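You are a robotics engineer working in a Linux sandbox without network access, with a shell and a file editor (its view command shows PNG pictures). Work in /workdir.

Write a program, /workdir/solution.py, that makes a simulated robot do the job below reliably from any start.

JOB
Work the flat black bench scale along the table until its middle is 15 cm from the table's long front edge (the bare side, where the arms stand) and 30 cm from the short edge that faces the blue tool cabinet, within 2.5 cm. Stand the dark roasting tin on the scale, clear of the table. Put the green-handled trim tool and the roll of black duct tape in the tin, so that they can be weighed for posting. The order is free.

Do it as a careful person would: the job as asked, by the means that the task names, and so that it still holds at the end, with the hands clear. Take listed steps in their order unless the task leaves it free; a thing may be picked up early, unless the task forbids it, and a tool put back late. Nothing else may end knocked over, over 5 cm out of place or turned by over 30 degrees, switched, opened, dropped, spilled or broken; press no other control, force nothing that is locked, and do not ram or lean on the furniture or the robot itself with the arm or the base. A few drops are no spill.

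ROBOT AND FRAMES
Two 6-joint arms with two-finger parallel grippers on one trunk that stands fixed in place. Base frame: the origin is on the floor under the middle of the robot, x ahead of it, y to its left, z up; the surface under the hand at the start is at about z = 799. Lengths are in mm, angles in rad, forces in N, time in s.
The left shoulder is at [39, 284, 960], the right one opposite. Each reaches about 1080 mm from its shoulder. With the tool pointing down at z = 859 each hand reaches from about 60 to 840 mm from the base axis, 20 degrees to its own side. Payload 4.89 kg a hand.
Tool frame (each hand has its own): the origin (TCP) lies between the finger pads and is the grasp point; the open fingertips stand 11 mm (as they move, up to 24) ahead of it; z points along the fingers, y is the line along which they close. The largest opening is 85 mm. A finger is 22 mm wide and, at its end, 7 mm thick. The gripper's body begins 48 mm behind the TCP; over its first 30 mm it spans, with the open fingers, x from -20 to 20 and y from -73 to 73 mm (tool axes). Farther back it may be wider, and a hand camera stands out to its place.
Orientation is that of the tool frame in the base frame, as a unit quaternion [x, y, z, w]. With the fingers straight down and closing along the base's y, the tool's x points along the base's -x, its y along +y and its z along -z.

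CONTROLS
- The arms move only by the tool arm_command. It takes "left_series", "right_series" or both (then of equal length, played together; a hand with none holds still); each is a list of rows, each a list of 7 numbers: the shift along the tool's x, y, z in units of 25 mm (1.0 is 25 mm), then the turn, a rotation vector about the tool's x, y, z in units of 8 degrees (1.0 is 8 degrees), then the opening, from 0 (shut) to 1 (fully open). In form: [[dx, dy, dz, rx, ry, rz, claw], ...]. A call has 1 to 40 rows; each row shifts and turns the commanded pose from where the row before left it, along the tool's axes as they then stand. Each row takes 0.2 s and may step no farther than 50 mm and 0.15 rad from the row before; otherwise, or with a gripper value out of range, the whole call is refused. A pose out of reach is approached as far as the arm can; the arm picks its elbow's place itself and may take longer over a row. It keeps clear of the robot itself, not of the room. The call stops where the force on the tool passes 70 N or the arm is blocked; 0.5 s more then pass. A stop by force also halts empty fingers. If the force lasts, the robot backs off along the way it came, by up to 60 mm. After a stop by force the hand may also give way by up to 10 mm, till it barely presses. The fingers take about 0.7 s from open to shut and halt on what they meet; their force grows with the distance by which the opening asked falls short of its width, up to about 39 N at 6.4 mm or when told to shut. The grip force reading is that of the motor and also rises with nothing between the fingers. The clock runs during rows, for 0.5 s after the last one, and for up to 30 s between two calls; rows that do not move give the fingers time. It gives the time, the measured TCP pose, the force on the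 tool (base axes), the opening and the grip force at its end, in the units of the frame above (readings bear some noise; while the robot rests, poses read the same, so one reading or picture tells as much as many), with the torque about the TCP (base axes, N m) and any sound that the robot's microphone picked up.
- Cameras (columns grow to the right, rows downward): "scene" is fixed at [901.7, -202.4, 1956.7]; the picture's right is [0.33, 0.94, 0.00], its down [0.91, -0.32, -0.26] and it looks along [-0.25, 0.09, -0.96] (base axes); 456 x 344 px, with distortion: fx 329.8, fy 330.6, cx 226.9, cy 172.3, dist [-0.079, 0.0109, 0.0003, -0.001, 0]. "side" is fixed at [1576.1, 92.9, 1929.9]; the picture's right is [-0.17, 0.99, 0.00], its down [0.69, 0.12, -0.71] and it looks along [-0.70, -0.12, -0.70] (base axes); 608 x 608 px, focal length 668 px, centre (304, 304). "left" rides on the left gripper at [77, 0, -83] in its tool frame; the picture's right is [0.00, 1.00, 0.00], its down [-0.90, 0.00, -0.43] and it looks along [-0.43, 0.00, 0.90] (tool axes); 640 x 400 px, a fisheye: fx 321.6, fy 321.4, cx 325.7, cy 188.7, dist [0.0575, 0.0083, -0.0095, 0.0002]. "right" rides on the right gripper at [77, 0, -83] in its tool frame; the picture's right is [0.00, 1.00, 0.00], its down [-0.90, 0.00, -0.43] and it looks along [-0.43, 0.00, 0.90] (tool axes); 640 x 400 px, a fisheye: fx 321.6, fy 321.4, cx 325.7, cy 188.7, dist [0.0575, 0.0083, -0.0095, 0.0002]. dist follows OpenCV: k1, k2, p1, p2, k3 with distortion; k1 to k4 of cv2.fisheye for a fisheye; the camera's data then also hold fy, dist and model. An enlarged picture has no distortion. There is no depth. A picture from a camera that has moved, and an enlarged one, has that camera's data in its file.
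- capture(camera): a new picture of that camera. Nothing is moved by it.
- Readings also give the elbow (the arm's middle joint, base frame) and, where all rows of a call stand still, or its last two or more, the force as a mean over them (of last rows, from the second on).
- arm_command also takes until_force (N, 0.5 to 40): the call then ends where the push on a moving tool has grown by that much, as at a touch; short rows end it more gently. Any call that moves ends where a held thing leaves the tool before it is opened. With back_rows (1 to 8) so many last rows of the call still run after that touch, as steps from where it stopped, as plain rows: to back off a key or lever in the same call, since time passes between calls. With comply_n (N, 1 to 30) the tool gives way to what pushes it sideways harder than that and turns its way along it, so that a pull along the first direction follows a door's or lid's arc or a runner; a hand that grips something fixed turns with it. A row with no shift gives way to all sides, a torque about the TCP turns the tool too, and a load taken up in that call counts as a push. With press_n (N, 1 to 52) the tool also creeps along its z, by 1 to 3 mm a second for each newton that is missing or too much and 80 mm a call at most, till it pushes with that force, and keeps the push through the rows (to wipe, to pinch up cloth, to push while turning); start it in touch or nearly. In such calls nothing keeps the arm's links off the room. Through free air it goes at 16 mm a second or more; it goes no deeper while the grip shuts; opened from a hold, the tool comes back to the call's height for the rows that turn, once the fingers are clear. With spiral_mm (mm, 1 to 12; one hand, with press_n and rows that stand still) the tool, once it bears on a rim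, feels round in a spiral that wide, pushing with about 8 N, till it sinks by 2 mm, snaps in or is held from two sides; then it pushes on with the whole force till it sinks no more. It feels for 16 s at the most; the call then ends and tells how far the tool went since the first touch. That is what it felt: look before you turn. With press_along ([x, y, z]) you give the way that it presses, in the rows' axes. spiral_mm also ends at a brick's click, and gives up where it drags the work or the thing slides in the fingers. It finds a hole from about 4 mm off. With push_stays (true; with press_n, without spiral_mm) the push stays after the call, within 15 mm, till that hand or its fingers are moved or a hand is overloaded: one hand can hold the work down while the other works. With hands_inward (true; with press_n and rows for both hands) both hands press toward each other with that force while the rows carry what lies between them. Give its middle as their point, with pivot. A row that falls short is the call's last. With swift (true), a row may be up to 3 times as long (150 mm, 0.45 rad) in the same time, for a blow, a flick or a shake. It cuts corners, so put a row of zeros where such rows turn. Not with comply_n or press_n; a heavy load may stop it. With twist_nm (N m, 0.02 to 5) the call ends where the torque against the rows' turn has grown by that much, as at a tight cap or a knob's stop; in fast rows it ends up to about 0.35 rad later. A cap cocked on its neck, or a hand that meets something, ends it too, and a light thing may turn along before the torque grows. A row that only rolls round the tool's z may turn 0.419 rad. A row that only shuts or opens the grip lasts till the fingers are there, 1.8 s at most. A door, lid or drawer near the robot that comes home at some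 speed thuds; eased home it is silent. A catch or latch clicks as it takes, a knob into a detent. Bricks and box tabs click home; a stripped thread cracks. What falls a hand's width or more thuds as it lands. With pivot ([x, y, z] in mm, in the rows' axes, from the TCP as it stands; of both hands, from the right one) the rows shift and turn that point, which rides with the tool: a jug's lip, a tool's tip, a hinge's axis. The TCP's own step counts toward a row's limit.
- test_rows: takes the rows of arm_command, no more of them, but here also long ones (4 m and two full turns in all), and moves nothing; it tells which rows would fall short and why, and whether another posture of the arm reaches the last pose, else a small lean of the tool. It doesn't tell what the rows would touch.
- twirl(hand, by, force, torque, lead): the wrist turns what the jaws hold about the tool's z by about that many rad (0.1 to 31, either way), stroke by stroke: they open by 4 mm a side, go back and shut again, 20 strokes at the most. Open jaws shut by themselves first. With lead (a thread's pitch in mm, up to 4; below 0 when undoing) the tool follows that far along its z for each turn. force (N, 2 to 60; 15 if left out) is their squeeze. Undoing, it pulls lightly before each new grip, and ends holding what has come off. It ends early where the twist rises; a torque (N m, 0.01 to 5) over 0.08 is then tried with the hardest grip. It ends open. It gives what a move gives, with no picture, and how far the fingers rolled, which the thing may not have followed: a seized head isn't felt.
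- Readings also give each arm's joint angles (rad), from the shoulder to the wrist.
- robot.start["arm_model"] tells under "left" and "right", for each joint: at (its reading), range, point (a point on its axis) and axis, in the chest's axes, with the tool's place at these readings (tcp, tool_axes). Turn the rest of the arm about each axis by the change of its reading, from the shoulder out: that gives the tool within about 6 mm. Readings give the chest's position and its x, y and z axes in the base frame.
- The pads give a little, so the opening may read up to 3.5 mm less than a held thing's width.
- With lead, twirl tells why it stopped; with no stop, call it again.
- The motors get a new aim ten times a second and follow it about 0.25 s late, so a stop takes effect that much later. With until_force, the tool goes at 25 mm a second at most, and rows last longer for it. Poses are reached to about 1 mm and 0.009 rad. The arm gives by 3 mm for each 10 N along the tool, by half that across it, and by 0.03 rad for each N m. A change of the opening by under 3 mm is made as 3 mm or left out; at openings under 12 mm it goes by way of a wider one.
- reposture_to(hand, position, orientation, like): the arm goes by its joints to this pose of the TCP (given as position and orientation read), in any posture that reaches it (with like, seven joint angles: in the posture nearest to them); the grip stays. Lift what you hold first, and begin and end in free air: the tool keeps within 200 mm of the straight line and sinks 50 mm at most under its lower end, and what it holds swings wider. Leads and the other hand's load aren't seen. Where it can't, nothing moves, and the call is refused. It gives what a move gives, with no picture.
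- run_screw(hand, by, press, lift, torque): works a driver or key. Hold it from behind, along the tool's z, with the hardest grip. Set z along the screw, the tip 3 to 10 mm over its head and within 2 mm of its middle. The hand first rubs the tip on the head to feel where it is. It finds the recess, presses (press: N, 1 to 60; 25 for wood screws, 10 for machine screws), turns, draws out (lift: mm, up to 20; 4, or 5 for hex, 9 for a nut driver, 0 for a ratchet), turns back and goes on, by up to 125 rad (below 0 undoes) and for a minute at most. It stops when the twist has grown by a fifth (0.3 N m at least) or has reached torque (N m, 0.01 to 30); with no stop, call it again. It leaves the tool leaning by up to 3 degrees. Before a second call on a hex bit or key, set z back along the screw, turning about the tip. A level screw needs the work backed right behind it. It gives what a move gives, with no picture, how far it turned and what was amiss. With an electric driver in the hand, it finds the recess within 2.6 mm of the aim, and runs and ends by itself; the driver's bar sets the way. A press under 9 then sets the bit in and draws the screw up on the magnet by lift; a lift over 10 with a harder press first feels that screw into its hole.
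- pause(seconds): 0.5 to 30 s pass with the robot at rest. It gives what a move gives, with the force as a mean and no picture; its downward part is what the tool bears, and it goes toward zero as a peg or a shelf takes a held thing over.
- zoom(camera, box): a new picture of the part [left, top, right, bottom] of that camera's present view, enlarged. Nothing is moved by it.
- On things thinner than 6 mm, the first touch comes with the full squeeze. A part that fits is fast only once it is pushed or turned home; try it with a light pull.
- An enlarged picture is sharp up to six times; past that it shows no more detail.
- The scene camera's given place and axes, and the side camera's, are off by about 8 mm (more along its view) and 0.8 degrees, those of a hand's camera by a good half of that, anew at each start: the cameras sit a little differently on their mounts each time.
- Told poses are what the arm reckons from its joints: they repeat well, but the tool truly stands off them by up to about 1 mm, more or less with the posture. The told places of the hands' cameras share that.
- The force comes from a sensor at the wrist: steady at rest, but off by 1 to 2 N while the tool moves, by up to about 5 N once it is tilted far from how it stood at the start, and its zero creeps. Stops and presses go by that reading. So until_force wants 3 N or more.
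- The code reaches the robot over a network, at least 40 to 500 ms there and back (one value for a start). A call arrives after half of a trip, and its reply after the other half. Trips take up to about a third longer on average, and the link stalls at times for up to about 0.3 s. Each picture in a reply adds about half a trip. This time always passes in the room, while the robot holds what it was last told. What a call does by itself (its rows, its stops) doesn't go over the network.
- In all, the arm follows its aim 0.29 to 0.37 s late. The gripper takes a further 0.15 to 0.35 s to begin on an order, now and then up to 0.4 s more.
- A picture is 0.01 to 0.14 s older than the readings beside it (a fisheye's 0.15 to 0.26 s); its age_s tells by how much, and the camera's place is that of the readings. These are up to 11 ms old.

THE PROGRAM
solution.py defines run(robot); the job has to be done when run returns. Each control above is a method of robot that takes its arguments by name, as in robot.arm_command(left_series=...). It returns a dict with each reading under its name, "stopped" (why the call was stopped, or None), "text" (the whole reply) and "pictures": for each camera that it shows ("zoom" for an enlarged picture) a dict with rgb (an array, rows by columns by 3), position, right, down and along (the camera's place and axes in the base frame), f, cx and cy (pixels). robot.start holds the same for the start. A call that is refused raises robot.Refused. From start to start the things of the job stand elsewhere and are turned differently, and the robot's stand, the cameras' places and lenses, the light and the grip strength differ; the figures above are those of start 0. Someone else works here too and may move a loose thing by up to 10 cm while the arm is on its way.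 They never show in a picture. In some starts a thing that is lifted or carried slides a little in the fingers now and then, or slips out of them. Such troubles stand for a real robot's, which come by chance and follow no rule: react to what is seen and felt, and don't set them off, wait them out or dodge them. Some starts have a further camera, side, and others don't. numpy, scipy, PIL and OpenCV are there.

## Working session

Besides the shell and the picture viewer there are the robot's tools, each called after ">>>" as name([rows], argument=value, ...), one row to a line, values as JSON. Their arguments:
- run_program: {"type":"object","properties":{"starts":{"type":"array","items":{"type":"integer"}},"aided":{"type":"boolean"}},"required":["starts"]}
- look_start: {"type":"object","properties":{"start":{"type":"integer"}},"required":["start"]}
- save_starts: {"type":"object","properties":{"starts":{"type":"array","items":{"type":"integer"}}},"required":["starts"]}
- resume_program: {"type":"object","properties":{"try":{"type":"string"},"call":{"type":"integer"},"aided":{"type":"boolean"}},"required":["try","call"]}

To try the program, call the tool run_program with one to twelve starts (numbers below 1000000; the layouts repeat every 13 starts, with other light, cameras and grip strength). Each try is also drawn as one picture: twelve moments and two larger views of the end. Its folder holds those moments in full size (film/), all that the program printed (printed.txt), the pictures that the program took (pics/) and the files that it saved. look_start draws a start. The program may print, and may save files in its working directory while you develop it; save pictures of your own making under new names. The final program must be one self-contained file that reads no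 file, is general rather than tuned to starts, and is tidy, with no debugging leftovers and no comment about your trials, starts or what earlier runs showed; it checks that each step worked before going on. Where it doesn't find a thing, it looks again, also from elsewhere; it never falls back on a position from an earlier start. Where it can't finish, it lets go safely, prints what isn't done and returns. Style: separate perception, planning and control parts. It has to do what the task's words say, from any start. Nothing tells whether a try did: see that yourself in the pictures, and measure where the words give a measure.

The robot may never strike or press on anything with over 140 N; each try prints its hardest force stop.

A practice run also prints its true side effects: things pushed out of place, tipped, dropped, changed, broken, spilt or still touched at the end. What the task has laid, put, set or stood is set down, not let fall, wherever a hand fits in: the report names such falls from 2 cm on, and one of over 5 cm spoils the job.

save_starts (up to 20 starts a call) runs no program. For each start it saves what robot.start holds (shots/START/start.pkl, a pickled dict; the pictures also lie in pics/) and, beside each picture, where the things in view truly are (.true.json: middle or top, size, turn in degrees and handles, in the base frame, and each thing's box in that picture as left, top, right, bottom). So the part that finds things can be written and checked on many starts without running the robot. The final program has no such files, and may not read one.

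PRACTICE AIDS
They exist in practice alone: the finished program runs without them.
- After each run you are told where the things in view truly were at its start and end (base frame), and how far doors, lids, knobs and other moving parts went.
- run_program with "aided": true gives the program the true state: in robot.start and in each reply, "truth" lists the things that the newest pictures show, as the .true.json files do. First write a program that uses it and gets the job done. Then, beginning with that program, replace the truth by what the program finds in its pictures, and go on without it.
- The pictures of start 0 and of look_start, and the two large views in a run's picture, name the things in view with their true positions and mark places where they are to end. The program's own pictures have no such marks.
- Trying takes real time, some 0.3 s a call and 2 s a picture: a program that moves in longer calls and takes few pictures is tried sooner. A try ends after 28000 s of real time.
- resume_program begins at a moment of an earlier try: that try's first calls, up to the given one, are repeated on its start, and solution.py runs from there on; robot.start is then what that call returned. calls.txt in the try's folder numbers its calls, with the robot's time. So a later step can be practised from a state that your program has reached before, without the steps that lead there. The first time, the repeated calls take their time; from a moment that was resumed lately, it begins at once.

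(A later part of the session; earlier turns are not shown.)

>>> run_program(starts=[3001,3002,3003,3004,3005,3006,3007,3008,3009,3010,3011,3012], aided=false)

```text
start 3001: the program ran to its end; ended at 413 s after 185 calls; force stops 0; side effects: none; picture: runs/020_start3001/film.png
truly, at the start (base frame, mm): bench scale middle [469.0, -90.0, 806.0], turned -65.0 degrees; bare table strip top [425.0, 250.0, 797.0], turned -90.0 degrees; roasting tin middle [426.0, 349.0, 822.0], turned 10.0 degrees; bench scale pan top [485.0, -82.0, 815.0], turned -65.0 degrees; trim clip tool middle [736.0, 298.0, 813.0], turned -90.0 degrees; duct tape roll middle [843.0, -399.0, 824.0], turned -90.0 degrees; flashlight middle [756.0, 352.0, 817.0], turned -58.0 degrees; bench scale tare button middle [414.0, -176.0, 816.0], slid to -0.0 (shut 0.0, open 2.0); near second captive bolt middle [684.0, -118.0, 842.0], slid to -0.0 (shut 0.0, open 10.0); near third captive bolt middle [700.0, -220.0, 842.0], slid to -0.0 (shut 0.0, open 10.0); rail bolt middle [735.0, -205.0, 853.0], turned -90.0 degrees; port gasket middle [747.0, -143.0, 869.0], turned -90.0 degrees; rail bolt middle [720.0, -98.0, 853.0], turned -90.0 degrees; hose pliers middle [772.0, 152.0, 805.0], turned -90.0 degrees; pliers handle middle [761.0, 134.0, 805.0], turned to -0.0 degrees (shut 0.0, open 22.0); port gasket middle [762.0, -245.0, 869.0], turned -90.0 degrees
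truly, at the end (base frame, mm): bench scale middle [428.0, -249.0, 806.0], turned -65.0 degrees; bare table strip top [425.0, 250.0, 797.0], turned -90.0 degrees; roasting tin middle [451.0, -240.0, 840.0], turned -66.0 degrees; bench scale pan top [444.0, -241.0, 815.0], turned -65.0 degrees; trim clip tool middle [423.0, -248.0, 832.0], turned 156.0 degrees; duct tape roll middle [497.0, -294.0, 843.0], turned -149.0 degrees
truly, parts that move: bench scale tare button slides from 0 (shut) to 2 (open) mm: -0 at the start, -0 to -0 on the way, -0 at the end; near second captive bolt slides from 0 (shut) to 10 (open) mm: -0 at the start, -0 to -0 on the way, -0 at the end; near third captive bolt slides from 0 (shut) to 10 (open) mm: -0 at the start, -0 to -0 on the way, -0 at the end; pliers handle turns from 0 (shut) to 22 (open) degrees: -0 at the start, -0 to -0 on the way, -0 at the end; far left captive bolt slides from 0 (shut) to 10 (open) mm: -0 at the start, -0 to -0 on the way, -0 at the end; telescopic handle slides from 0 (shut) to 70 (open) mm: -0 at the start, -0 to -0 on the way, -0 at the end; flashlight button slides from 0 (shut) to 2 (open) mm: -0 at the start, -0 to -0 on the way, -0 at the end; far right captive bolt slides from 0 (shut) to 10 (open) mm: -0 at the start, -0 to -0 on the way, -0 at the end
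Done.

start 3002: the program ran to its end; ended at 399 s after 215 calls; force stops 0; side effects: none; picture: runs/020_start3002/film.png
truly, at the start (base frame, mm): bench scale middle [569.0, -196.0, 806.0], turned -65.0 degrees; bare table strip top [525.0, 150.0, 797.0], turned -90.0 degrees; roasting tin middle [533.0, 234.0, 822.0], turned -80.0 degrees; bench scale pan top [585.0, -189.0, 815.0], turned -65.0 degrees; trim clip tool middle [836.0, 198.0, 813.0], turned -90.0 degrees; duct tape roll middle [943.0, -499.0, 824.0], turned -90.0 degrees; bench scale tare button middle [514.0, -282.0, 816.0], slid to -0.0 (shut 0.0, open 2.0); rail bolt middle [835.0, -305.0, 853.0], turned -90.0 degrees; rail bolt middle [820.0, -198.0, 853.0], turned -90.0 degrees; port gasket middle [847.0, -243.0, 869.0], turned -90.0 degrees; port gasket middle [862.0, -345.0, 869.0], turned -90.0 degrees; near right captive bolt middle [842.0, -416.0, 849.0], slid to -0.0 (shut 0.0, open 10.0); oil-stained paper wad middle [852.0, -343.0, 832.0]; port gasket middle [831.0, -138.0, 869.0], turned -90.0 degrees; dust cap middle [804.0, -478.0, 811.0], turned -90.0 degrees; intake manifold middle [873.0, -228.0, 835.0], turned -90.0 degrees
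truly, at the end (base frame, mm): bench scale middle [531.0, -349.0, 806.0], turned -65.0 degrees; bare table strip top [525.0, 150.0, 797.0], turned -90.0 degrees; roasting tin middle [555.0, -338.0, 840.0], turned -67.0 degrees; bench scale pan top [547.0, -341.0, 815.0], turned -65.0 degrees; trim clip tool middle [524.0, -348.0, 832.0], turned 155.0 degrees; duct tape roll middle [600.0, -394.0, 843.0], turned -19.0 degrees; bench scale tare button middle [476.0, -435.0, 816.0], slid to -0.0 (shut 0.0, open 2.0)
truly, parts that move: bench scale tare button slides from 0 (shut) to 2 (open) mm: -0 at the start, -0 to -0 on the way, -0 at the end; near right captive bolt slides from 0 (shut) to 10 (open) mm: -0 at the start, -0 to -0 on the way, -0 at the end; lockout tail cap turns from 0 (shut) to 90 (open) degrees: 0 at the start, 0 to 0 on the way, 0 at the end; pliers handle turns from 0 (shut) to 22 (open) degrees: -0 at the start, -0 to -0 on the way, -0 at the end; near second captive bolt slides from 0 (shut) to 10 (open) mm: -0 at the start, -0 to -0 on the way, -0 at the end; near third captive bolt slides from 0 (shut) to 10 (open) mm: -0 at the start, -0 to -0 on the way, -0 at the end; far right captive bolt slides from 0 (shut) to 10 (open) mm: -0 at the start, -0 to -0 on the way, -0 at the end; near left captive bolt slides from 0 (shut) to 10 (open) mm: -0 at the start, -0 to -0 on the way, -0 at the end
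Looking again: the trim tool slipped out of the fingers.
Looking again: the tape is no longer where it was seen.
Looking again: the tape slipped out of the fingers.
Done.

start 3003: the program ran to its end; ended at 314 s after 163 calls; force stops 0; side effects: none; picture: runs/020_start3003/film.png
truly, at the start (base frame, mm): bench scale middle [463.0, -154.0, 806.0], turned -65.0 degrees; bare table strip top [425.0, 200.0, 797.0], turned -90.0 degrees; roasting tin middle [362.0, 302.0, 822.0], turned -86.0 degrees; bench scale pan top [479.0, -146.0, 815.0], turned -65.0 degrees; trim clip tool middle [736.0, 248.0, 813.0], turned -90.0 degrees; duct tape roll middle [843.0, -449.0, 824.0], turned -90.0 degrees; rail bolt middle [735.0, -255.0, 853.0], turned -90.0 degrees; port gasket middle [762.0, -295.0, 869.0], turned -90.0 degrees; near right captive bolt middle [742.0, -366.0, 849.0], slid to -0.0 (shut 0.0, open 10.0); port gasket middle [747.0, -193.0, 869.0], turned -90.0 degrees; near second captive bolt middle [684.0, -168.0, 842.0], slid to -0.0 (shut 0.0, open 10.0); oil-stained paper wad middle [752.0, -293.0, 832.0]; rail bolt middle [720.0, -148.0, 853.0], turned -90.0 degrees; dust cap middle [704.0, -428.0, 811.0], turned -90.0 degrees; port gasket middle [816.0, -247.0, 869.0], turned -90.0 degrees; bench scale tare button middle [408.0, -240.0, 816.0], slid to -0.0 (shut 0.0, open 2.0)
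truly, at the end (base frame, mm): bench scale middle [431.0, -301.0, 806.0], turned -65.0 degrees; bare table strip top [425.0, 200.0, 797.0], turned -90.0 degrees; roasting tin middle [454.0, -290.0, 840.0], turned -65.0 degrees; bench scale pan top [447.0, -293.0, 815.0], turned -65.0 degrees; trim clip tool middle [427.0, -300.0, 832.0], turned 158.0 degrees; duct tape roll middle [502.0, -343.0, 843.0], turned -149.0 degrees; bench scale tare button middle [377.0, -387.0, 816.0], slid to -0.0 (shut 0.0, open 2.0)
truly, parts that move: near right captive bolt slides from 0 (shut) to 10 (open) mm: -0 at the start, -0 to -0 on the way, -0 at the end; near second captive bolt slides from 0 (shut) to 10 (open) mm: -0 at the start, -0 to -0 on the way, -0 at the end; bench scale tare button slides from 0 (shut) to 2 (open) mm: -0 at the start, -0 to -0 on the way, -0 at the end; near left captive bolt slides from 0 (shut) to 10 (open) mm: -0 at the start, -0 to -0 on the way, -0 at the end; lockout tail cap turns from 0 (shut) to 90 (open) degrees: 0 at the start, 0 to 0 on the way, 0 at the end; telescopic handle slides from 0 (shut) to 70 (open) mm: -0 at the start, -0 to -0 on the way, -0 at the end; flashlight button slides from 0 (shut) to 2 (open) mm: -0 at the start, -0 to -0 on the way, -0 at the end; far right captive bolt slides from 0 (shut) to 10 (open) mm: -0 at the start, -0 to -0 on the way, -0 at the end
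Done.

start 3004: the program ran to its end; ended at 429 s after 184 calls; force stops 0; side effects: none; picture: runs/020_start3004/film.png
truly, at the start (base frame, mm): bench scale middle [487.0, -133.0, 806.0], turned -65.0 degrees; bare table strip top [475.0, 200.0, 797.0], turned -90.0 degrees; roasting tin middle [498.0, 254.0, 822.0], turned 110.0 degrees; bench scale pan top [503.0, -125.0, 815.0], turned -65.0 degrees; trim clip tool middle [786.0, 248.0, 813.0], turned -90.0 degrees; duct tape roll middle [857.0, -466.0, 824.0], turned 85.0 degrees; bench scale tare button middle [432.0, -219.0, 816.0], slid to -0.0 (shut 0.0, open 2.0); flashlight middle [806.0, 302.0, 817.0], turned -57.0 degrees; rail bolt middle [785.0, -255.0, 853.0], turned -90.0 degrees; rail bolt middle [770.0, -147.0, 853.0], turned -90.0 degrees; port gasket middle [797.0, -192.0, 869.0], turned -90.0 degrees; port gasket middle [812.0, -295.0, 869.0], turned -90.0 degrees; near right captive bolt middle [792.0, -366.0, 849.0], slid to -0.0 (shut 0.0, open 10.0)
truly, at the end (base frame, mm): bench scale middle [479.0, -300.0, 806.0], turned -65.0 degrees; bare table strip top [475.0, 200.0, 797.0], turned -90.0 degrees; roasting tin middle [502.0, -290.0, 840.0], turned 114.0 degrees; bench scale pan top [496.0, -292.0, 815.0], turned -65.0 degrees; trim clip tool middle [473.0, -298.0, 832.0], turned 156.0 degrees; duct tape roll middle [548.0, -342.0, 843.0], turned 39.0 degrees; bench scale tare button middle [425.0, -386.0, 816.0], slid to -0.0 (shut 0.0, open 2.0)
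truly, parts that move: bench scale tare button slides from 0 (shut) to 2 (open) mm: -0 at the start, -0 to -0 on the way, -0 at the end; near right captive bolt slides from 0 (shut) to 10 (open) mm: -0 at the start, -0 to -0 on the way, -0 at the end; lockout tail cap turns from 0 (shut) to 90 (open) degrees: 0 at the start, 0 to 0 on the way, 0 at the end; pliers handle turns from 0 (shut) to 22 (open) degrees: -0 at the start, -0 to -0 on the way, -0 at the end; flashlight button slides from 0 (shut) to 2 (open) mm: -0 at the start, -0 to -0 on the way, -0 at the end; far right captive bolt slides from 0 (shut) to 10 (open) mm: -0 at the start, -0 to -0 on the way, -0 at the end; near second captive bolt slides from 0 (shut) to 10 (open) mm: -0 at the start, -0 to -0 on the way, -0 at the end; near third captive bolt slides from 0 (shut) to 10 (open) mm: -0 at the start, -0 to -0 on the way, -0 at the end
Looking again: the trim tool slipped out of the fingers.
Done.

start 3005: the program ran to its end; ended at 350 s after 165 calls; force stops 0; side effects: none; picture: runs/020_start3005/film.png
truly, at the start (base frame, mm): bench scale middle [535.0, -160.0, 806.0], turned -65.0 degrees; bare table strip top [525.0, 200.0, 797.0], turned -90.0 degrees; roasting tin middle [524.0, 417.0, 822.0], turned -92.0 degrees; bench scale pan top [551.0, -153.0, 815.0], turned -65.0 degrees; trim clip tool middle [836.0, 248.0, 813.0], turned -90.0 degrees; duct tape roll middle [943.0, -449.0, 824.0], turned -90.0 degrees; bench scale tare button middle [480.0, -246.0, 816.0], slid to -0.0 (shut 0.0, open 2.0); rail bolt middle [820.0, -148.0, 853.0], turned -90.0 degrees; rail bolt middle [835.0, -255.0, 853.0], turned -90.0 degrees; port gasket middle [847.0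, -193.0, 869.0], turned -90.0 degrees
truly, at the end (base frame, mm): bench scale middle [532.0, -300.0, 806.0], turned -65.0 degrees; bare table strip top [525.0, 200.0, 797.0], turned -90.0 degrees; roasting tin middle [557.0, -291.0, 840.0], turned -65.0 degrees; bench scale pan top [548.0, -293.0, 815.0], turned -65.0 degrees; trim clip tool middle [528.0, -299.0, 832.0], turned 158.0 degrees; duct tape roll middle [603.0, -341.0, 843.0], turned -136.0 degrees; bench scale tare button middle [478.0, -387.0, 816.0], slid to -0.0 (shut 0.0, open 2.0)
truly, parts that move: bench scale tare button slides from 0 (shut) to 2 (open) mm: -0 at the start, -0 to -0 on the way, -0 at the end; pliers handle turns from 0 (shut) to 22 (open) degrees: -0 at the start, -0 to -0 on the way, -0 at the end; lockout tail cap turns from 0 (shut) to 90 (open) degrees: 0 at the start, 0 to 0 on the way, 0 at the end; flashlight button slides from 0 (shut) to 2 (open) mm: -0 at the start, -0 to -0 on the way, -0 at the end; near second captive bolt slides from 0 (shut) to 10 (open) mm: -0 at the start, -0 to -0 on the way, -0 at the end; near right captive bolt slides from 0 (shut) to 10 (open) mm: -0 at the start, -0 to -0 on the way, -0 at the end; near third captive bolt slides from 0 (shut) to 10 (open) mm: -0 at the start, -0 to -0 on the way, -0 at the end; far right captive bolt slides from 0 (shut) to 10 (open) mm: -0 at the start, -0 to -0 on the way, -0 at the end
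Done.

start 3006: the program ran to its end; ended at 388 s after 212 calls; force stops 0; side effects: none; picture: runs/020_start3006/film.png
truly, at the start (base frame, mm): bench scale middle [498.0, -188.0, 806.0], turned -65.0 degrees; bare table strip top [475.0, 150.0, 797.0], turned -90.0 degrees; roasting tin middle [438.0, 304.0, 822.0], turned 78.0 degrees; bench scale pan top [514.0, -180.0, 815.0], turned -65.0 degrees; trim clip tool middle [786.0, 198.0, 813.0], turned -90.0 degrees; duct tape roll middle [893.0, -499.0, 824.0], turned -90.0 degrees; bench scale tare button middle [443.0, -274.0, 816.0], slid to -0.0 (shut 0.0, open 2.0); rail bolt middle [770.0, -198.0, 853.0], turned -90.0 degrees; port gasket middle [797.0, -243.0, 869.0], turned -90.0 degrees; port gasket middle [781.0, -138.0, 869.0], turned -90.0 degrees; rail bolt middle [785.0, -305.0, 853.0], turned -90.0 degrees; flashlight middle [806.0, 252.0, 817.0], turned -58.0 degrees; near left captive bolt middle [742.0, -77.0, 847.0], slid to -0.0 (shut 0.0, open 10.0); port gasket middle [812.0, -345.0, 869.0], turned -90.0 degrees; oil-stained paper wad middle [802.0, -343.0, 832.0]; port gasket middle [850.0, -193.0, 869.0], turned -90.0 degrees
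truly, at the end (base frame, mm): bench scale middle [483.0, -352.0, 806.0], turned -68.0 degrees; bare table strip top [475.0, 150.0, 797.0], turned -90.0 degrees; roasting tin middle [506.0, -345.0, 840.0], turned 112.0 degrees; bench scale pan top [499.0, -346.0, 815.0], turned -68.0 degrees; trim clip tool middle [478.0, -355.0, 832.0], turned 156.0 degrees; duct tape roll middle [552.0, -400.0, 843.0], turned -14.0 degrees; bench scale tare button middle [423.0, -435.0, 816.0], slid to -0.0 (shut 0.0, open 2.0)
truly, parts that move: bench scale tare button slides from 0 (shut) to 2 (open) mm: -0 at the start, -0 to -0 on the way, -0 at the end; near left captive bolt slides from 0 (shut) to 10 (open) mm: -0 at the start, -0 to -0 on the way, -0 at the end; lockout tail cap turns from 0 (shut) to 90 (open) degrees: 0 at the start, 0 to 0 on the way, 0 at the end; near second captive bolt slides from 0 (shut) to 10 (open) mm: -0 at the start, -0 to -0 on the way, -0 at the end; near right captive bolt slides from 0 (shut) to 10 (open) mm: -0 at the start, -0 to -0 on the way, -0 at the end; near third captive bolt slides from 0 (shut) to 10 (open) mm: -0 at the start, -0 to -0 on the way, -0 at the end; far right captive bolt slides from 0 (shut) to 10 (open) mm: -0 at the start, -0 to -0 on the way, -0 at the end; swivel drive turns from -10 (shut) to 115 (open) degrees: 0 at the start, 0 to 0 on the way, 0 at the end
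Looking again: the scale is no longer where it was seen.
Done.

start 3007: the program ran to its end; ended at 314 s after 164 calls; force stops 0; side effects: none; picture: runs/020_start3007/film.png
truly, at the start (base frame, mm): bench scale middle [485.0, -106.0, 806.0], turned -65.0 degrees; bare table strip top [475.0, 250.0, 797.0], turned -90.0 degrees; roasting tin middle [502.0, 404.0, 822.0], turned 84.0 degrees; bench scale pan top [501.0, -98.0, 815.0], turned -65.0 degrees; trim clip tool middle [786.0, 298.0, 813.0], turned -90.0 degrees; duct tape roll middle [893.0, -399.0, 824.0], turned -90.0 degrees; rail bolt middle [785.0, -205.0, 853.0], turned -90.0 degrees; port gasket middle [797.0, -143.0, 869.0], turned -90.0 degrees; rail bolt middle [770.0, -98.0, 853.0], turned -90.0 degrees; bench scale tare button middle [430.0, -192.0, 816.0], slid to -0.0 (shut 0.0, open 2.0); port gasket middle [812.0, -245.0, 869.0], turned -90.0 degrees; port gasket middle [781.0, -38.0, 869.0], turned -90.0 degrees; near right captive bolt middle [792.0, -316.0, 849.0], slid to -0.0 (shut 0.0, open 10.0); oil-stained paper wad middle [802.0, -243.0, 832.0]; port gasket middle [866.0, -197.0, 869.0], turned -90.0 degrees; port gasket middle [850.0, -93.0, 869.0], turned -90.0 degrees
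truly, at the end (base frame, mm): bench scale middle [480.0, -251.0, 806.0], turned -65.0 degrees; bare table strip top [475.0, 250.0, 797.0], turned -90.0 degrees; roasting tin middle [506.0, -243.0, 840.0], turned 114.0 degrees; bench scale pan top [496.0, -243.0, 815.0], turned -65.0 degrees; trim clip tool middle [478.0, -253.0, 832.0], turned 158.0 degrees; duct tape roll middle [554.0, -297.0, 843.0], turned -15.0 degrees
truly, parts that move: bench scale tare button slides from 0 (shut) to 2 (open) mm: -0 at the start, -0 to -0 on the way, -0 at the end; near right captive bolt slides from 0 (shut) to 10 (open) mm: -0 at the start, -0 to -0 on the way, -0 at the end; pliers handle turns from 0 (shut) to 22 (open) degrees: -0 at the start, -0 to -0 on the way, -0 at the end; far left captive bolt slides from 0 (shut) to 10 (open) mm: -0 at the start, -0 to -0 on the way, -0 at the end; telescopic handle slides from 0 (shut) to 70 (open) mm: -0 at the start, -0 to -0 on the way, -0 at the end; flashlight button slides from 0 (shut) to 2 (open) mm: -0 at the start, -0 to -0 on the way, -0 at the end; near third captive bolt slides from 0 (shut) to 10 (open) mm: -0 at the start, -0 to -0 on the way, -0 at the end; far right captive bolt slides from 0 (shut) to 10 (open) mm: -0 at the start, -0 to -0 on the way, -0 at the end
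Done.

start 3008: the program ran to its end; ended at 371 s after 174 calls; force stops 0; side effects: none; picture: runs/020_start3008/film.png
truly, at the start (base frame, mm): bench scale middle [480.0, -138.0, 806.0], turned -65.0 degrees; bare table strip top [475.0, 200.0, 797.0], turned -90.0 degrees; roasting tin middle [474.0, 366.0, 822.0], turned -53.0 degrees; bench scale pan top [496.0, -130.0, 815.0], turned -65.0 degrees; trim clip tool middle [786.0, 248.0, 813.0], turned -90.0 degrees; duct tape roll middle [893.0, -449.0, 824.0], turned -90.0 degrees; bench scale tare button middle [425.0, -224.0, 816.0], slid to -0.0 (shut 0.0, open 2.0); rail bolt middle [770.0, -148.0, 853.0], turned -90.0 degrees; near third captive bolt middle [750.0, -270.0, 842.0], slid to -0.0 (shut 0.0, open 10.0); port gasket middle [781.0, -88.0, 869.0], turned -90.0 degrees; port gasket middle [797.0, -193.0, 869.0], turned -90.0 degrees; rail bolt middle [785.0, -255.0, 853.0], turned -90.0 degrees; port gasket middle [812.0, -295.0, 869.0], turned -90.0 degrees; port gasket middle [850.0, -143.0, 869.0], turned -90.0 degrees; oil-stained paper wad middle [802.0, -293.0, 832.0]; intake manifold middle [823.0, -178.0, 835.0], turned -90.0 degrees
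truly, at the end (base frame, mm): bench scale middle [481.0, -302.0, 806.0], turned -64.0 degrees; bare table strip top [475.0, 200.0, 797.0], turned -90.0 degrees; roasting tin middle [508.0, -295.0, 840.0], turned -65.0 degrees; bench scale pan top [497.0, -294.0, 815.0], turned -64.0 degrees; trim clip tool middle [481.0, -306.0, 832.0], turned 158.0 degrees; duct tape roll middle [557.0, -348.0, 843.0], turned -16.0 degrees; bench scale tare button middle [427.0, -389.0, 816.0], slid to -0.0 (shut 0.0, open 2.0)
truly, parts that move: bench scale tare button slides from 0 (shut) to 2 (open) mm: -0 at the start, -0 to -0 on the way, -0 at the end; near third captive bolt slides from 0 (shut) to 10 (open) mm: -0 at the start, -0 to -0 on the way, -0 at the end; pliers handle turns from 0 (shut) to 22 (open) degrees: -0 at the start, -0 to -0 on the way, -0 at the end; swivel drive turns from -10 (shut) to 115 (open) degrees: 0 at the start, 0 to 0 on the way, 0 at the end; lockout tail cap turns from 0 (shut) to 90 (open) degrees: 0 at the start, 0 to 0 on the way, 0 at the end; near second captive bolt slides from 0 (shut) to 10 (open) mm: -0 at the start, -0 to -0 on the way, -0 at the end; near right captive bolt slides from 0 (shut) to 10 (open) mm: -0 at the start, -0 to -0 on the way, -0 at the end; far right captive bolt slides from 0 (shut) to 10 (open) mm: -0 at the start, -0 to -0 on the way, -0 at the end
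Looking again: the scale is no longer where it was seen.
Done.

start 3009: the program ran to its end; ended at 313 s after 170 calls; force stops 0; side effects: none; picture: runs/020_start3009/film.png
truly, at the start (base frame, mm): bench scale middle [500.0, -100.0, 806.0], turned -65.0 degrees; bare table strip top [475.0, 250.0, 797.0], turned -90.0 degrees; roasting tin middle [474.0, 522.0, 822.0], turned -109.0 degrees; bench scale pan top [516.0, -92.0, 815.0], turned -65.0 degrees; trim clip tool middle [786.0, 298.0, 813.0], turned -90.0 degrees; duct tape roll middle [819.0, -476.0, 824.0], turned 168.0 degrees; bench scale tare button middle [445.0, -186.0, 816.0], slid to -0.0 (shut 0.0, open 2.0); rail bolt middle [770.0, -98.0, 853.0], turned -90.0 degrees; port gasket middle [797.0, -143.0, 869.0], turned -90.0 degrees; rail bolt middle [785.0, -205.0, 853.0], turned -90.0 degrees; port gasket middle [781.0, -38.0, 869.0], turned -90.0 degrees; port gasket middle [812.0, -245.0, 869.0], turned -90.0 degrees; oil-stained paper wad middle [802.0, -243.0, 832.0]; near right captive bolt middle [792.0, -316.0, 849.0], slid to -0.0 (shut 0.0, open 10.0); port gasket middle [850.0, -93.0, 869.0], turned -90.0 degrees; intake manifold middle [823.0, -128.0, 835.0], turned -90.0 degrees
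truly, at the end (base frame, mm): bench scale middle [479.0, -249.0, 806.0], turned -69.0 degrees; bare table strip top [475.0, 250.0, 797.0], turned -90.0 degrees; roasting tin middle [503.0, -241.0, 840.0], turned -69.0 degrees; bench scale pan top [496.0, -242.0, 815.0], turned -69.0 degrees; trim clip tool middle [473.0, -249.0, 832.0], turned 153.0 degrees; duct tape roll middle [544.0, -298.0, 843.0], turned 167.0 degrees
truly, parts that move: bench scale tare button slides from 0 (shut) to 2 (open) mm: -0 at the start, -0 to -0 on the way, -0 at the end; near right captive bolt slides from 0 (shut) to 10 (open) mm: -0 at the start, -0 to -0 on the way, -0 at the end; pliers handle turns from 0 (shut) to 22 (open) degrees: -0 at the start, -0 to -0 on the way, -0 at the end; far left captive bolt slides from 0 (shut) to 10 (open) mm: -0 at the start, -0 to -0 on the way, -0 at the end; telescopic handle slides from 0 (shut) to 70 (open) mm: -0 at the start, -0 to -0 on the way, -0 at the end; flashlight button slides from 0 (shut) to 2 (open) mm: -0 at the start, -0 to -0 on the way, -0 at the end; near third captive bolt slides from 0 (shut) to 10 (open) mm: -0 at the start, -0 to -0 on the way, -0 at the end; far right captive bolt slides from 0 (shut) to 10 (open) mm: -0 at the start, -0 to -0 on the way, -0 at the end
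Looking again: the scale is no longer where it was seen.
Done.

start 3010: the program ran to its end; ended at 372 s after 188 calls; force stops 0; side effects: none; picture: runs/020_start3010/film.png
truly, at the start (base frame, mm): bench scale middle [487.0, -191.0, 806.0], turned -65.0 degrees; bare table strip top [475.0, 150.0, 797.0], turned -90.0 degrees; roasting tin middle [521.0, 346.0, 822.0], turned 91.0 degrees; bench scale pan top [503.0, -183.0, 815.0], turned -65.0 degrees; trim clip tool middle [786.0, 198.0, 813.0], turned -90.0 degrees; duct tape roll middle [817.0, -579.0, 824.0], turned -9.0 degrees; bench scale tare button middle [432.0, -277.0, 816.0], slid to -0.0 (shut 0.0, open 2.0); flashlight middle [806.0, 252.0, 817.0], turned -58.0 degrees; 13 mm hex socket middle [857.0, 183.0, 813.0], turned 110.0 degrees; star-drive screw middle [842.0, 121.0, 806.0], turned -163.0 degrees; hose pliers middle [822.0, 52.0, 805.0], turned -90.0 degrees; star-drive screw middle [853.0, 138.0, 806.0], turned -152.0 degrees; pliers handle middle [811.0, 34.0, 805.0], turned to -0.0 degrees (shut 0.0, open 22.0); rusty hex screw middle [849.0, 111.0, 806.0], turned -172.0 degrees; near left captive bolt middle [742.0, -77.0, 847.0], slid to -0.0 (shut 0.0, open 10.0); rusty hex screw middle [856.0, 102.0, 806.0], turned -171.0 degrees
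truly, at the end (base frame, mm): bench scale middle [479.0, -350.0, 806.0], turned -65.0 degrees; bare table strip top [475.0, 150.0, 797.0], turned -90.0 degrees; roasting tin middle [503.0, -340.0, 840.0], turned 115.0 degrees; bench scale pan top [495.0, -342.0, 815.0], turned -65.0 degrees; trim clip tool middle [475.0, -350.0, 832.0], turned 158.0 degrees; duct tape roll middle [550.0, -394.0, 843.0], turned 4.0 degrees; bench scale tare button middle [424.0, -436.0, 816.0], slid to -0.0 (shut 0.0, open 2.0)
truly, parts that move: bench scale tare button slides from 0 (shut) to 2 (open) mm: -0 at the start, -0 to -0 on the way, -0 at the end; pliers handle turns from 0 (shut) to 22 (open) degrees: -0 at the start, -0 to -0 on the way, -0 at the end; near left captive bolt slides from 0 (shut) to 10 (open) mm: -0 at the start, -0 to -0 on the way, -0 at the end; lockout tail cap turns from 0 (shut) to 90 (open) degrees: 0 at the start, 0 to 0 on the way, 0 at the end; near second captive bolt slides from 0 (shut) to 10 (open) mm: -0 at the start, -0 to -0 on the way, -0 at the end; near right captive bolt slides from 0 (shut) to 10 (open) mm: -0 at the start, -0 to -0 on the way, -0 at the end; near third captive bolt slides from 0 (shut) to 10 (open) mm: -0 at the start, -0 to -0 on the way, -0 at the end; far right captive bolt slides from 0 (shut) to 10 (open) mm: -0 at the start, -0 to -0 on the way, -0 at the end
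Looking again: the scale is no longer where it was seen.
Done.

start 3011: the program ran to its end; ended at 433 s after 200 calls; force stops 0; side effects: none; picture: runs/020_start3011/film.png
truly, at the start (base frame, mm): bench scale middle [542.0, -211.0, 806.0], turned -65.0 degrees; bare table strip top [525.0, 150.0, 797.0], turned -90.0 degrees; roasting tin middle [522.0, 245.0, 822.0], turned 52.0 degrees; bench scale pan top [558.0, -204.0, 815.0], turned -65.0 degrees; trim clip tool middle [836.0, 198.0, 813.0], turned -90.0 degrees; duct tape roll middle [921.0, -548.0, 824.0], turned 92.0 degrees; bench scale tare button middle [487.0, -297.0, 816.0], slid to -0.0 (shut 0.0, open 2.0); near third captive bolt middle [800.0, -320.0, 842.0], slid to -0.0 (shut 0.0, open 10.0); rail bolt middle [835.0, -305.0, 853.0], turned -90.0 degrees; near right captive bolt middle [842.0, -416.0, 849.0], slid to -0.0 (shut 0.0, open 10.0); port gasket middle [862.0, -345.0, 869.0], turned -90.0 degrees; dust cap middle [804.0, -478.0, 811.0], turned -90.0 degrees; port gasket middle [847.0, -243.0, 869.0], turned -90.0 degrees; oil-stained paper wad middle [852.0, -343.0, 832.0]; near left captive bolt middle [792.0, -77.0, 847.0], slid to -0.0 (shut 0.0, open 10.0); port gasket middle [831.0, -138.0, 869.0], turned -90.0 degrees
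truly, at the end (base frame, mm): bench scale middle [532.0, -352.0, 806.0], turned -65.0 degrees; bare table strip top [525.0, 150.0, 797.0], turned -90.0 degrees; roasting tin middle [556.0, -342.0, 840.0], turned 114.0 degrees; bench scale pan top [548.0, -345.0, 815.0], turned -65.0 degrees; trim clip tool middle [528.0, -352.0, 832.0], turned 157.0 degrees; duct tape roll middle [603.0, -392.0, 843.0], turned 77.0 degrees; bench scale tare button middle [478.0, -439.0, 816.0], slid to -0.0 (shut 0.0, open 2.0)
truly, parts that move: bench scale tare button slides from 0 (shut) to 2 (open) mm: -0 at the start, -0 to -0 on the way, -0 at the end; near third captive bolt slides from 0 (shut) to 10 (open) mm: -0 at the start, -0 to -0 on the way, -0 at the end; near right captive bolt slides from 0 (shut) to 10 (open) mm: -0 at the start, -0 to -0 on the way, -0 at the end; near left captive bolt slides from 0 (shut) to 10 (open) mm: -0 at the start, -0 to -0 on the way, -0 at the end; pliers handle turns from 0 (shut) to 22 (open) degrees: -0 at the start, -0 to -0 on the way, -0 at the end; lockout tail cap turns from 0 (shut) to 90 (open) degrees: 0 at the start, 0 to 0 on the way, 0 at the end; flashlight button slides from 0 (shut) to 2 (open) mm: -0 at the start, -0 to -0 on the way, -0 at the end; near second captive bolt slides from 0 (shut) to 10 (open) mm: -0 at the start, -0 to -0 on the way, -0 at the end
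Done.

start 3012: the program ran to its end; ended at 357 s after 163 calls; force stops 0; side effects: none; picture: runs/020_start3012/film.png
truly, at the start (base frame, mm): bench scale middle [512.0, -136.0, 806.0], turned -65.0 degrees; bare table strip top [475.0, 200.0, 797.0], turned -90.0 degrees; roasting tin middle [447.0, 204.0, 822.0], turned -85.0 degrees; bench scale pan top [528.0, -129.0, 815.0], turned -65.0 degrees; trim clip tool middle [786.0, 248.0, 813.0], turned -90.0 degrees; duct tape roll middle [855.0, -489.0, 824.0], turned 173.0 degrees; rail bolt middle [785.0, -255.0, 853.0], turned -90.0 degrees; port gasket middle [812.0, -295.0, 869.0], turned -90.0 degrees; port gasket middle [797.0, -193.0, 869.0], turned -90.0 degrees; near right captive bolt middle [792.0, -366.0, 849.0], slid to -0.0 (shut 0.0, open 10.0); rail bolt middle [770.0, -148.0, 853.0], turned -90.0 degrees; oil-stained paper wad middle [802.0, -293.0, 832.0]; near left captive bolt middle [742.0, -27.0, 847.0], slid to -0.0 (shut 0.0, open 10.0); bench scale tare button middle [457.0, -222.0, 816.0], slid to -0.0 (shut 0.0, open 2.0); port gasket middle [866.0, -247.0, 869.0], turned -90.0 degrees; dust cap middle [754.0, -428.0, 811.0], turned -90.0 degrees
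truly, at the end (base frame, mm): bench scale middle [481.0, -300.0, 806.0], turned -65.0 degrees; bare table strip top [475.0, 200.0, 797.0], turned -90.0 degrees; roasting tin middle [505.0, -289.0, 840.0], turned -66.0 degrees; bench scale pan top [497.0, -292.0, 815.0], turned -65.0 degrees; trim clip tool middle [476.0, -297.0, 832.0], turned 157.0 degrees; duct tape roll middle [552.0, -343.0, 843.0], turned 143.0 degrees; bench scale tare button middle [426.0, -386.0, 816.0], slid to -0.0 (shut 0.0, open 2.0)
truly, parts that move: near right captive bolt slides from 0 (shut) to 10 (open) mm: -0 at the start, -0 to -0 on the way, -0 at the end; near left captive bolt slides from 0 (shut) to 10 (open) mm: -0 at the start, -0 to -0 on the way, -0 at the end; bench scale tare button slides from 0 (shut) to 2 (open) mm: -0 at the start, -0 to -0 on the way, -0 at the end; pliers handle turns from 0 (shut) to 22 (open) degrees: -0 at the start, -0 to -0 on the way, -0 at the end; far left captive bolt slides from 0 (shut) to 10 (open) mm: -0 at the start, -0 to -0 on the way, -0 at the end; swivel drive turns from -10 (shut) to 115 (open) degrees: 0 at the start, 0 to 0 on the way, 0 at the end; lockout tail cap turns from 0 (shut) to 90 (open) degrees: 0 at the start, 0 to 0 on the way, 0 at the end; flashlight button slides from 0 (shut) to 2 (open) mm: -0 at the start, -0 to -0 on the way, -0 at the end
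Done.
```

```bash
cd /workdir && ls -la solution.py && wc -l solution.py && python3 -m py_compile solution.py && ls runs | tail -14 && ls runs/020_start3002
```

```text
-rw-r--r-- 1 agent agent 71850 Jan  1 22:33 solution.py
1504 solution.py
019_start25
019_start31
020_start3001
020_start3002
020_start3003
020_start3004
020_start3005
020_start3006
020_start3007
020_start3008
020_start3009
020_start3010
020_start3011
020_start3012
calls.txt
film
film.png
pics
printed.txt
solution.py
```

View /workdir/runs/020_start3002/film.png

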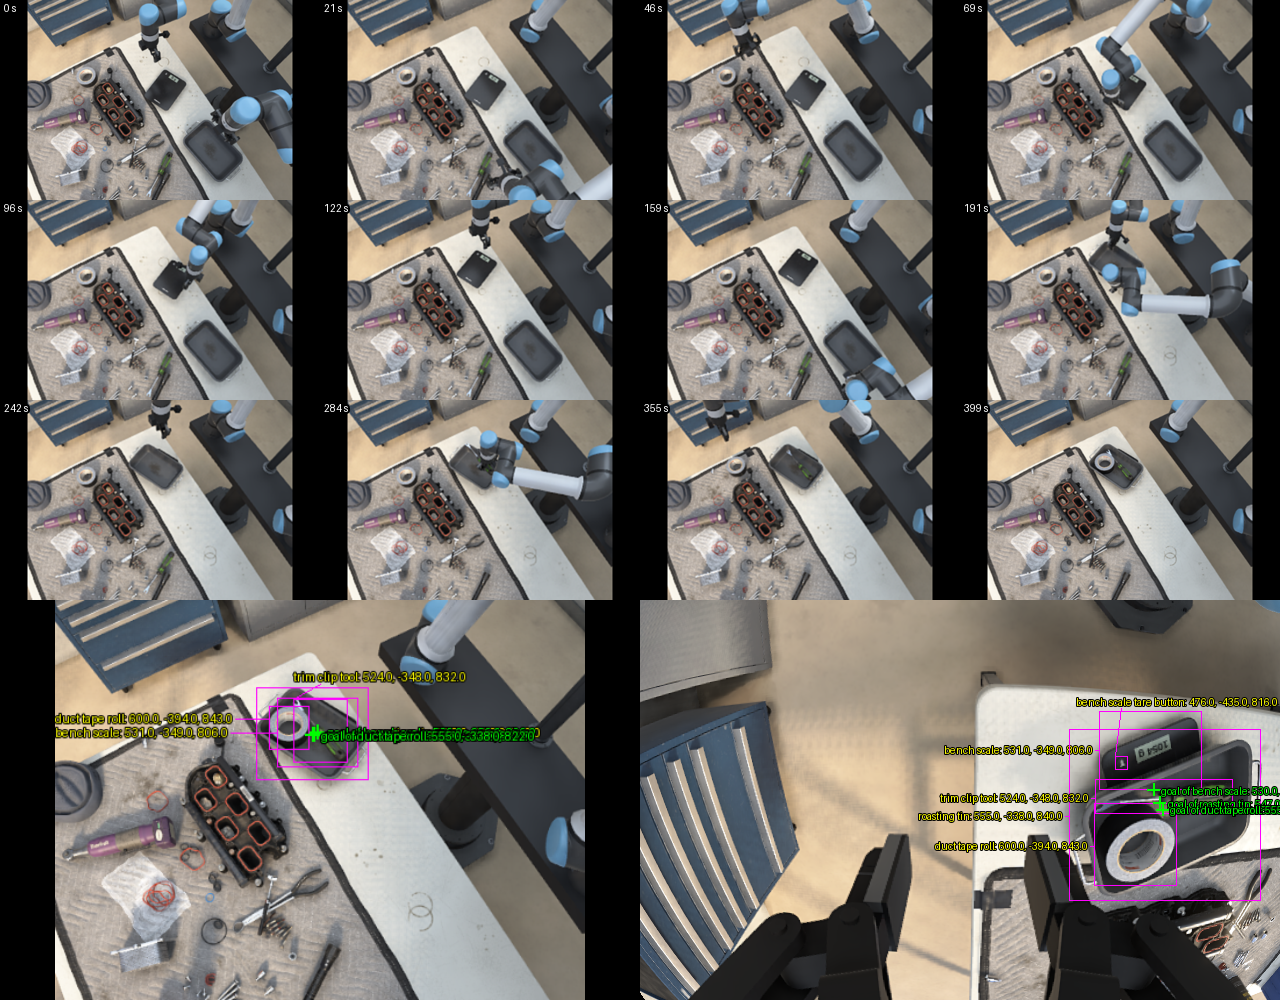

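```bash
cd /workdir && cmp solution.py runs/020_start3002/solution.py && echo same; for s in 3002 3004; do echo == $s; cat runs/020_start$s/printed.txt; done
```

```text
same
== 3002
Looking again: the trim tool slipped out of the fingers.
Looking again: the tape is no longer where it was seen.
Looking again: the tape slipped out of the fingers.
Done.
== 3004
Looking again: the trim tool slipped out of the fingers.
Done.
```

>>> run_program(starts=[3013])

```text
start 3013: the program ran to its end; ended at 297 s after 165 calls; force stops 0; side effects: none; picture: runs/021_start3013/film.png
truly, at the start (base frame, mm): bench scale middle [561.0, -158.0, 806.0], turned -65.0 degrees; bare table strip top [525.0, 200.0, 797.0], turned -90.0 degrees; roasting tin middle [570.0, 180.0, 822.0], turned -86.0 degrees; bench scale pan top [577.0, -151.0, 815.0], turned -65.0 degrees; trim clip tool middle [836.0, 248.0, 813.0], turned -90.0 degrees; duct tape roll middle [943.0, -449.0, 824.0], turned -90.0 degrees; rail bolt middle [835.0, -255.0, 853.0], turned -90.0 degrees; port gasket middle [862.0, -295.0, 869.0], turned -90.0 degrees; near right captive bolt middle [842.0, -366.0, 849.0], slid to -0.0 (shut 0.0, open 10.0); bench scale tare button middle [506.0, -244.0, 816.0], slid to -0.0 (shut 0.0, open 2.0); port gasket middle [847.0, -193.0, 869.0], turned -90.0 degrees; oil-stained paper wad middle [852.0, -293.0, 832.0]; rail bolt middle [820.0, -148.0, 853.0], turned -90.0 degrees; dust cap middle [804.0, -428.0, 811.0], turned -90.0 degrees; port gasket middle [916.0, -247.0, 869.0], turned -90.0 degrees; port gasket middle [831.0, -88.0, 869.0], turned -90.0 degrees
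truly, at the end (base frame, mm): bench scale middle [534.0, -301.0, 806.0], turned -65.0 degrees; bare table strip top [525.0, 200.0, 797.0], turned -90.0 degrees; roasting tin middle [556.0, -290.0, 840.0], turned -65.0 degrees; bench scale pan top [550.0, -293.0, 815.0], turned -65.0 degrees; trim clip tool middle [525.0, -301.0, 832.0], turned 157.0 degrees; duct tape roll middle [602.0, -341.0, 843.0], turned -134.0 degrees; bench scale tare button middle [479.0, -386.0, 816.0], slid to -0.0 (shut 0.0, open 2.0)
truly, parts that move: near right captive bolt slides from 0 (shut) to 10 (open) mm: -0 at the start, -0 to -0 on the way, -0 at the end; bench scale tare button slides from 0 (shut) to 2 (open) mm: -0 at the start, -0 to -0 on the way, -0 at the end; near left captive bolt slides from 0 (shut) to 10 (open) mm: -0 at the start, -0 to -0 on the way, -0 at the end; pliers handle turns from 0 (shut) to 22 (open) degrees: -0 at the start, -0 to -0 on the way, -0 at the end; lockout tail cap turns from 0 (shut) to 90 (open) degrees: 0 at the start, 0 to 0 on the way, 0 at the end; flashlight button slides from 0 (shut) to 2 (open) mm: -0 at the start, -0 to -0 on the way, -0 at the end; near second captive bolt slides from 0 (shut) to 10 (open) mm: -0 at the start, -0 to -0 on the way, -0 at the end; far right captive bolt slides from 0 (shut) to 10 (open) mm: -0 at the start, -0 to -0 on the way, -0 at the end
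Done.
```

View /workdir/runs/021_start3013/film.png

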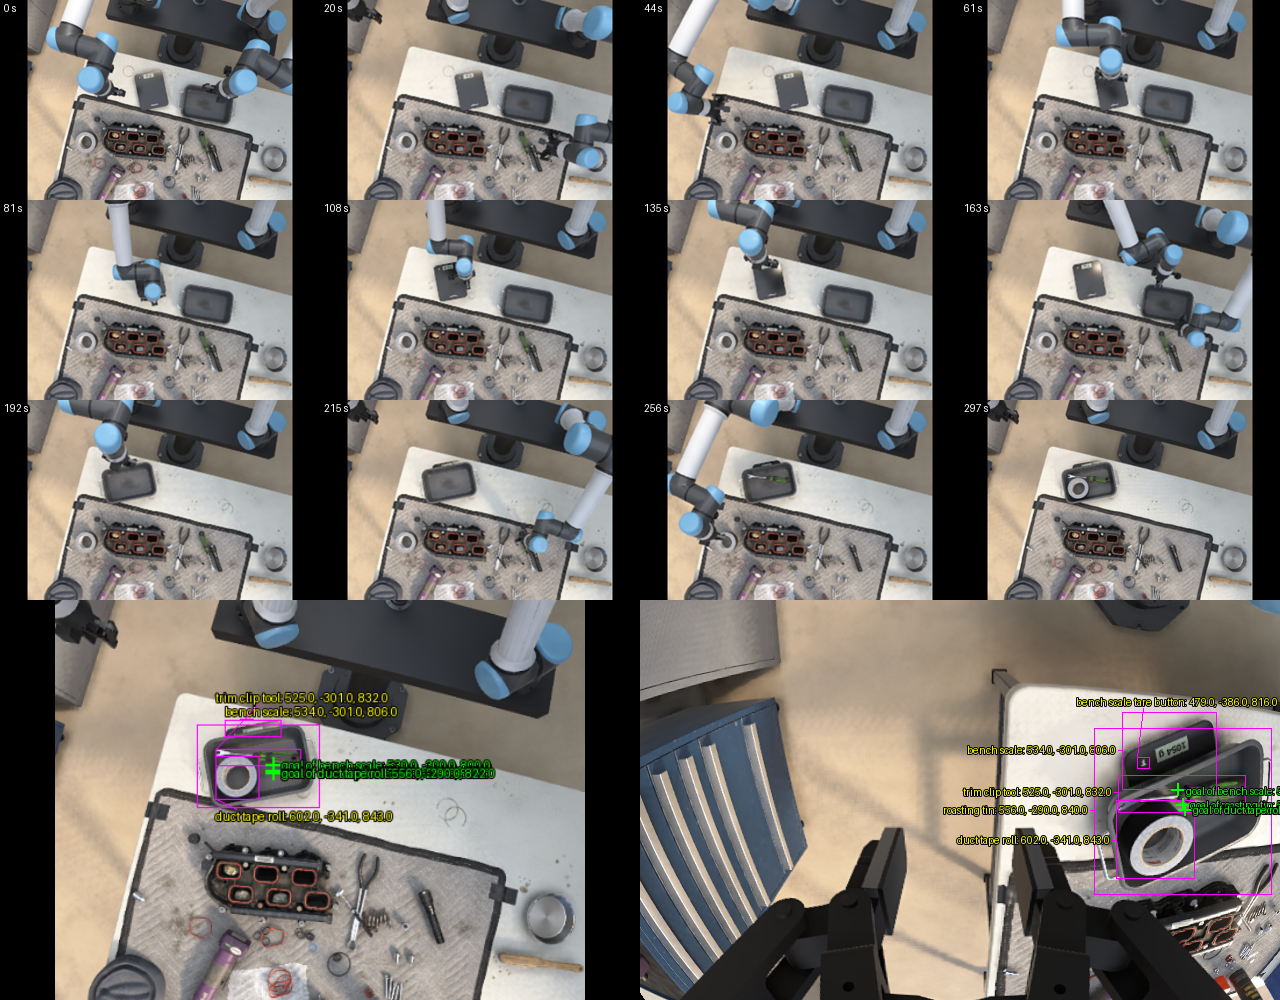

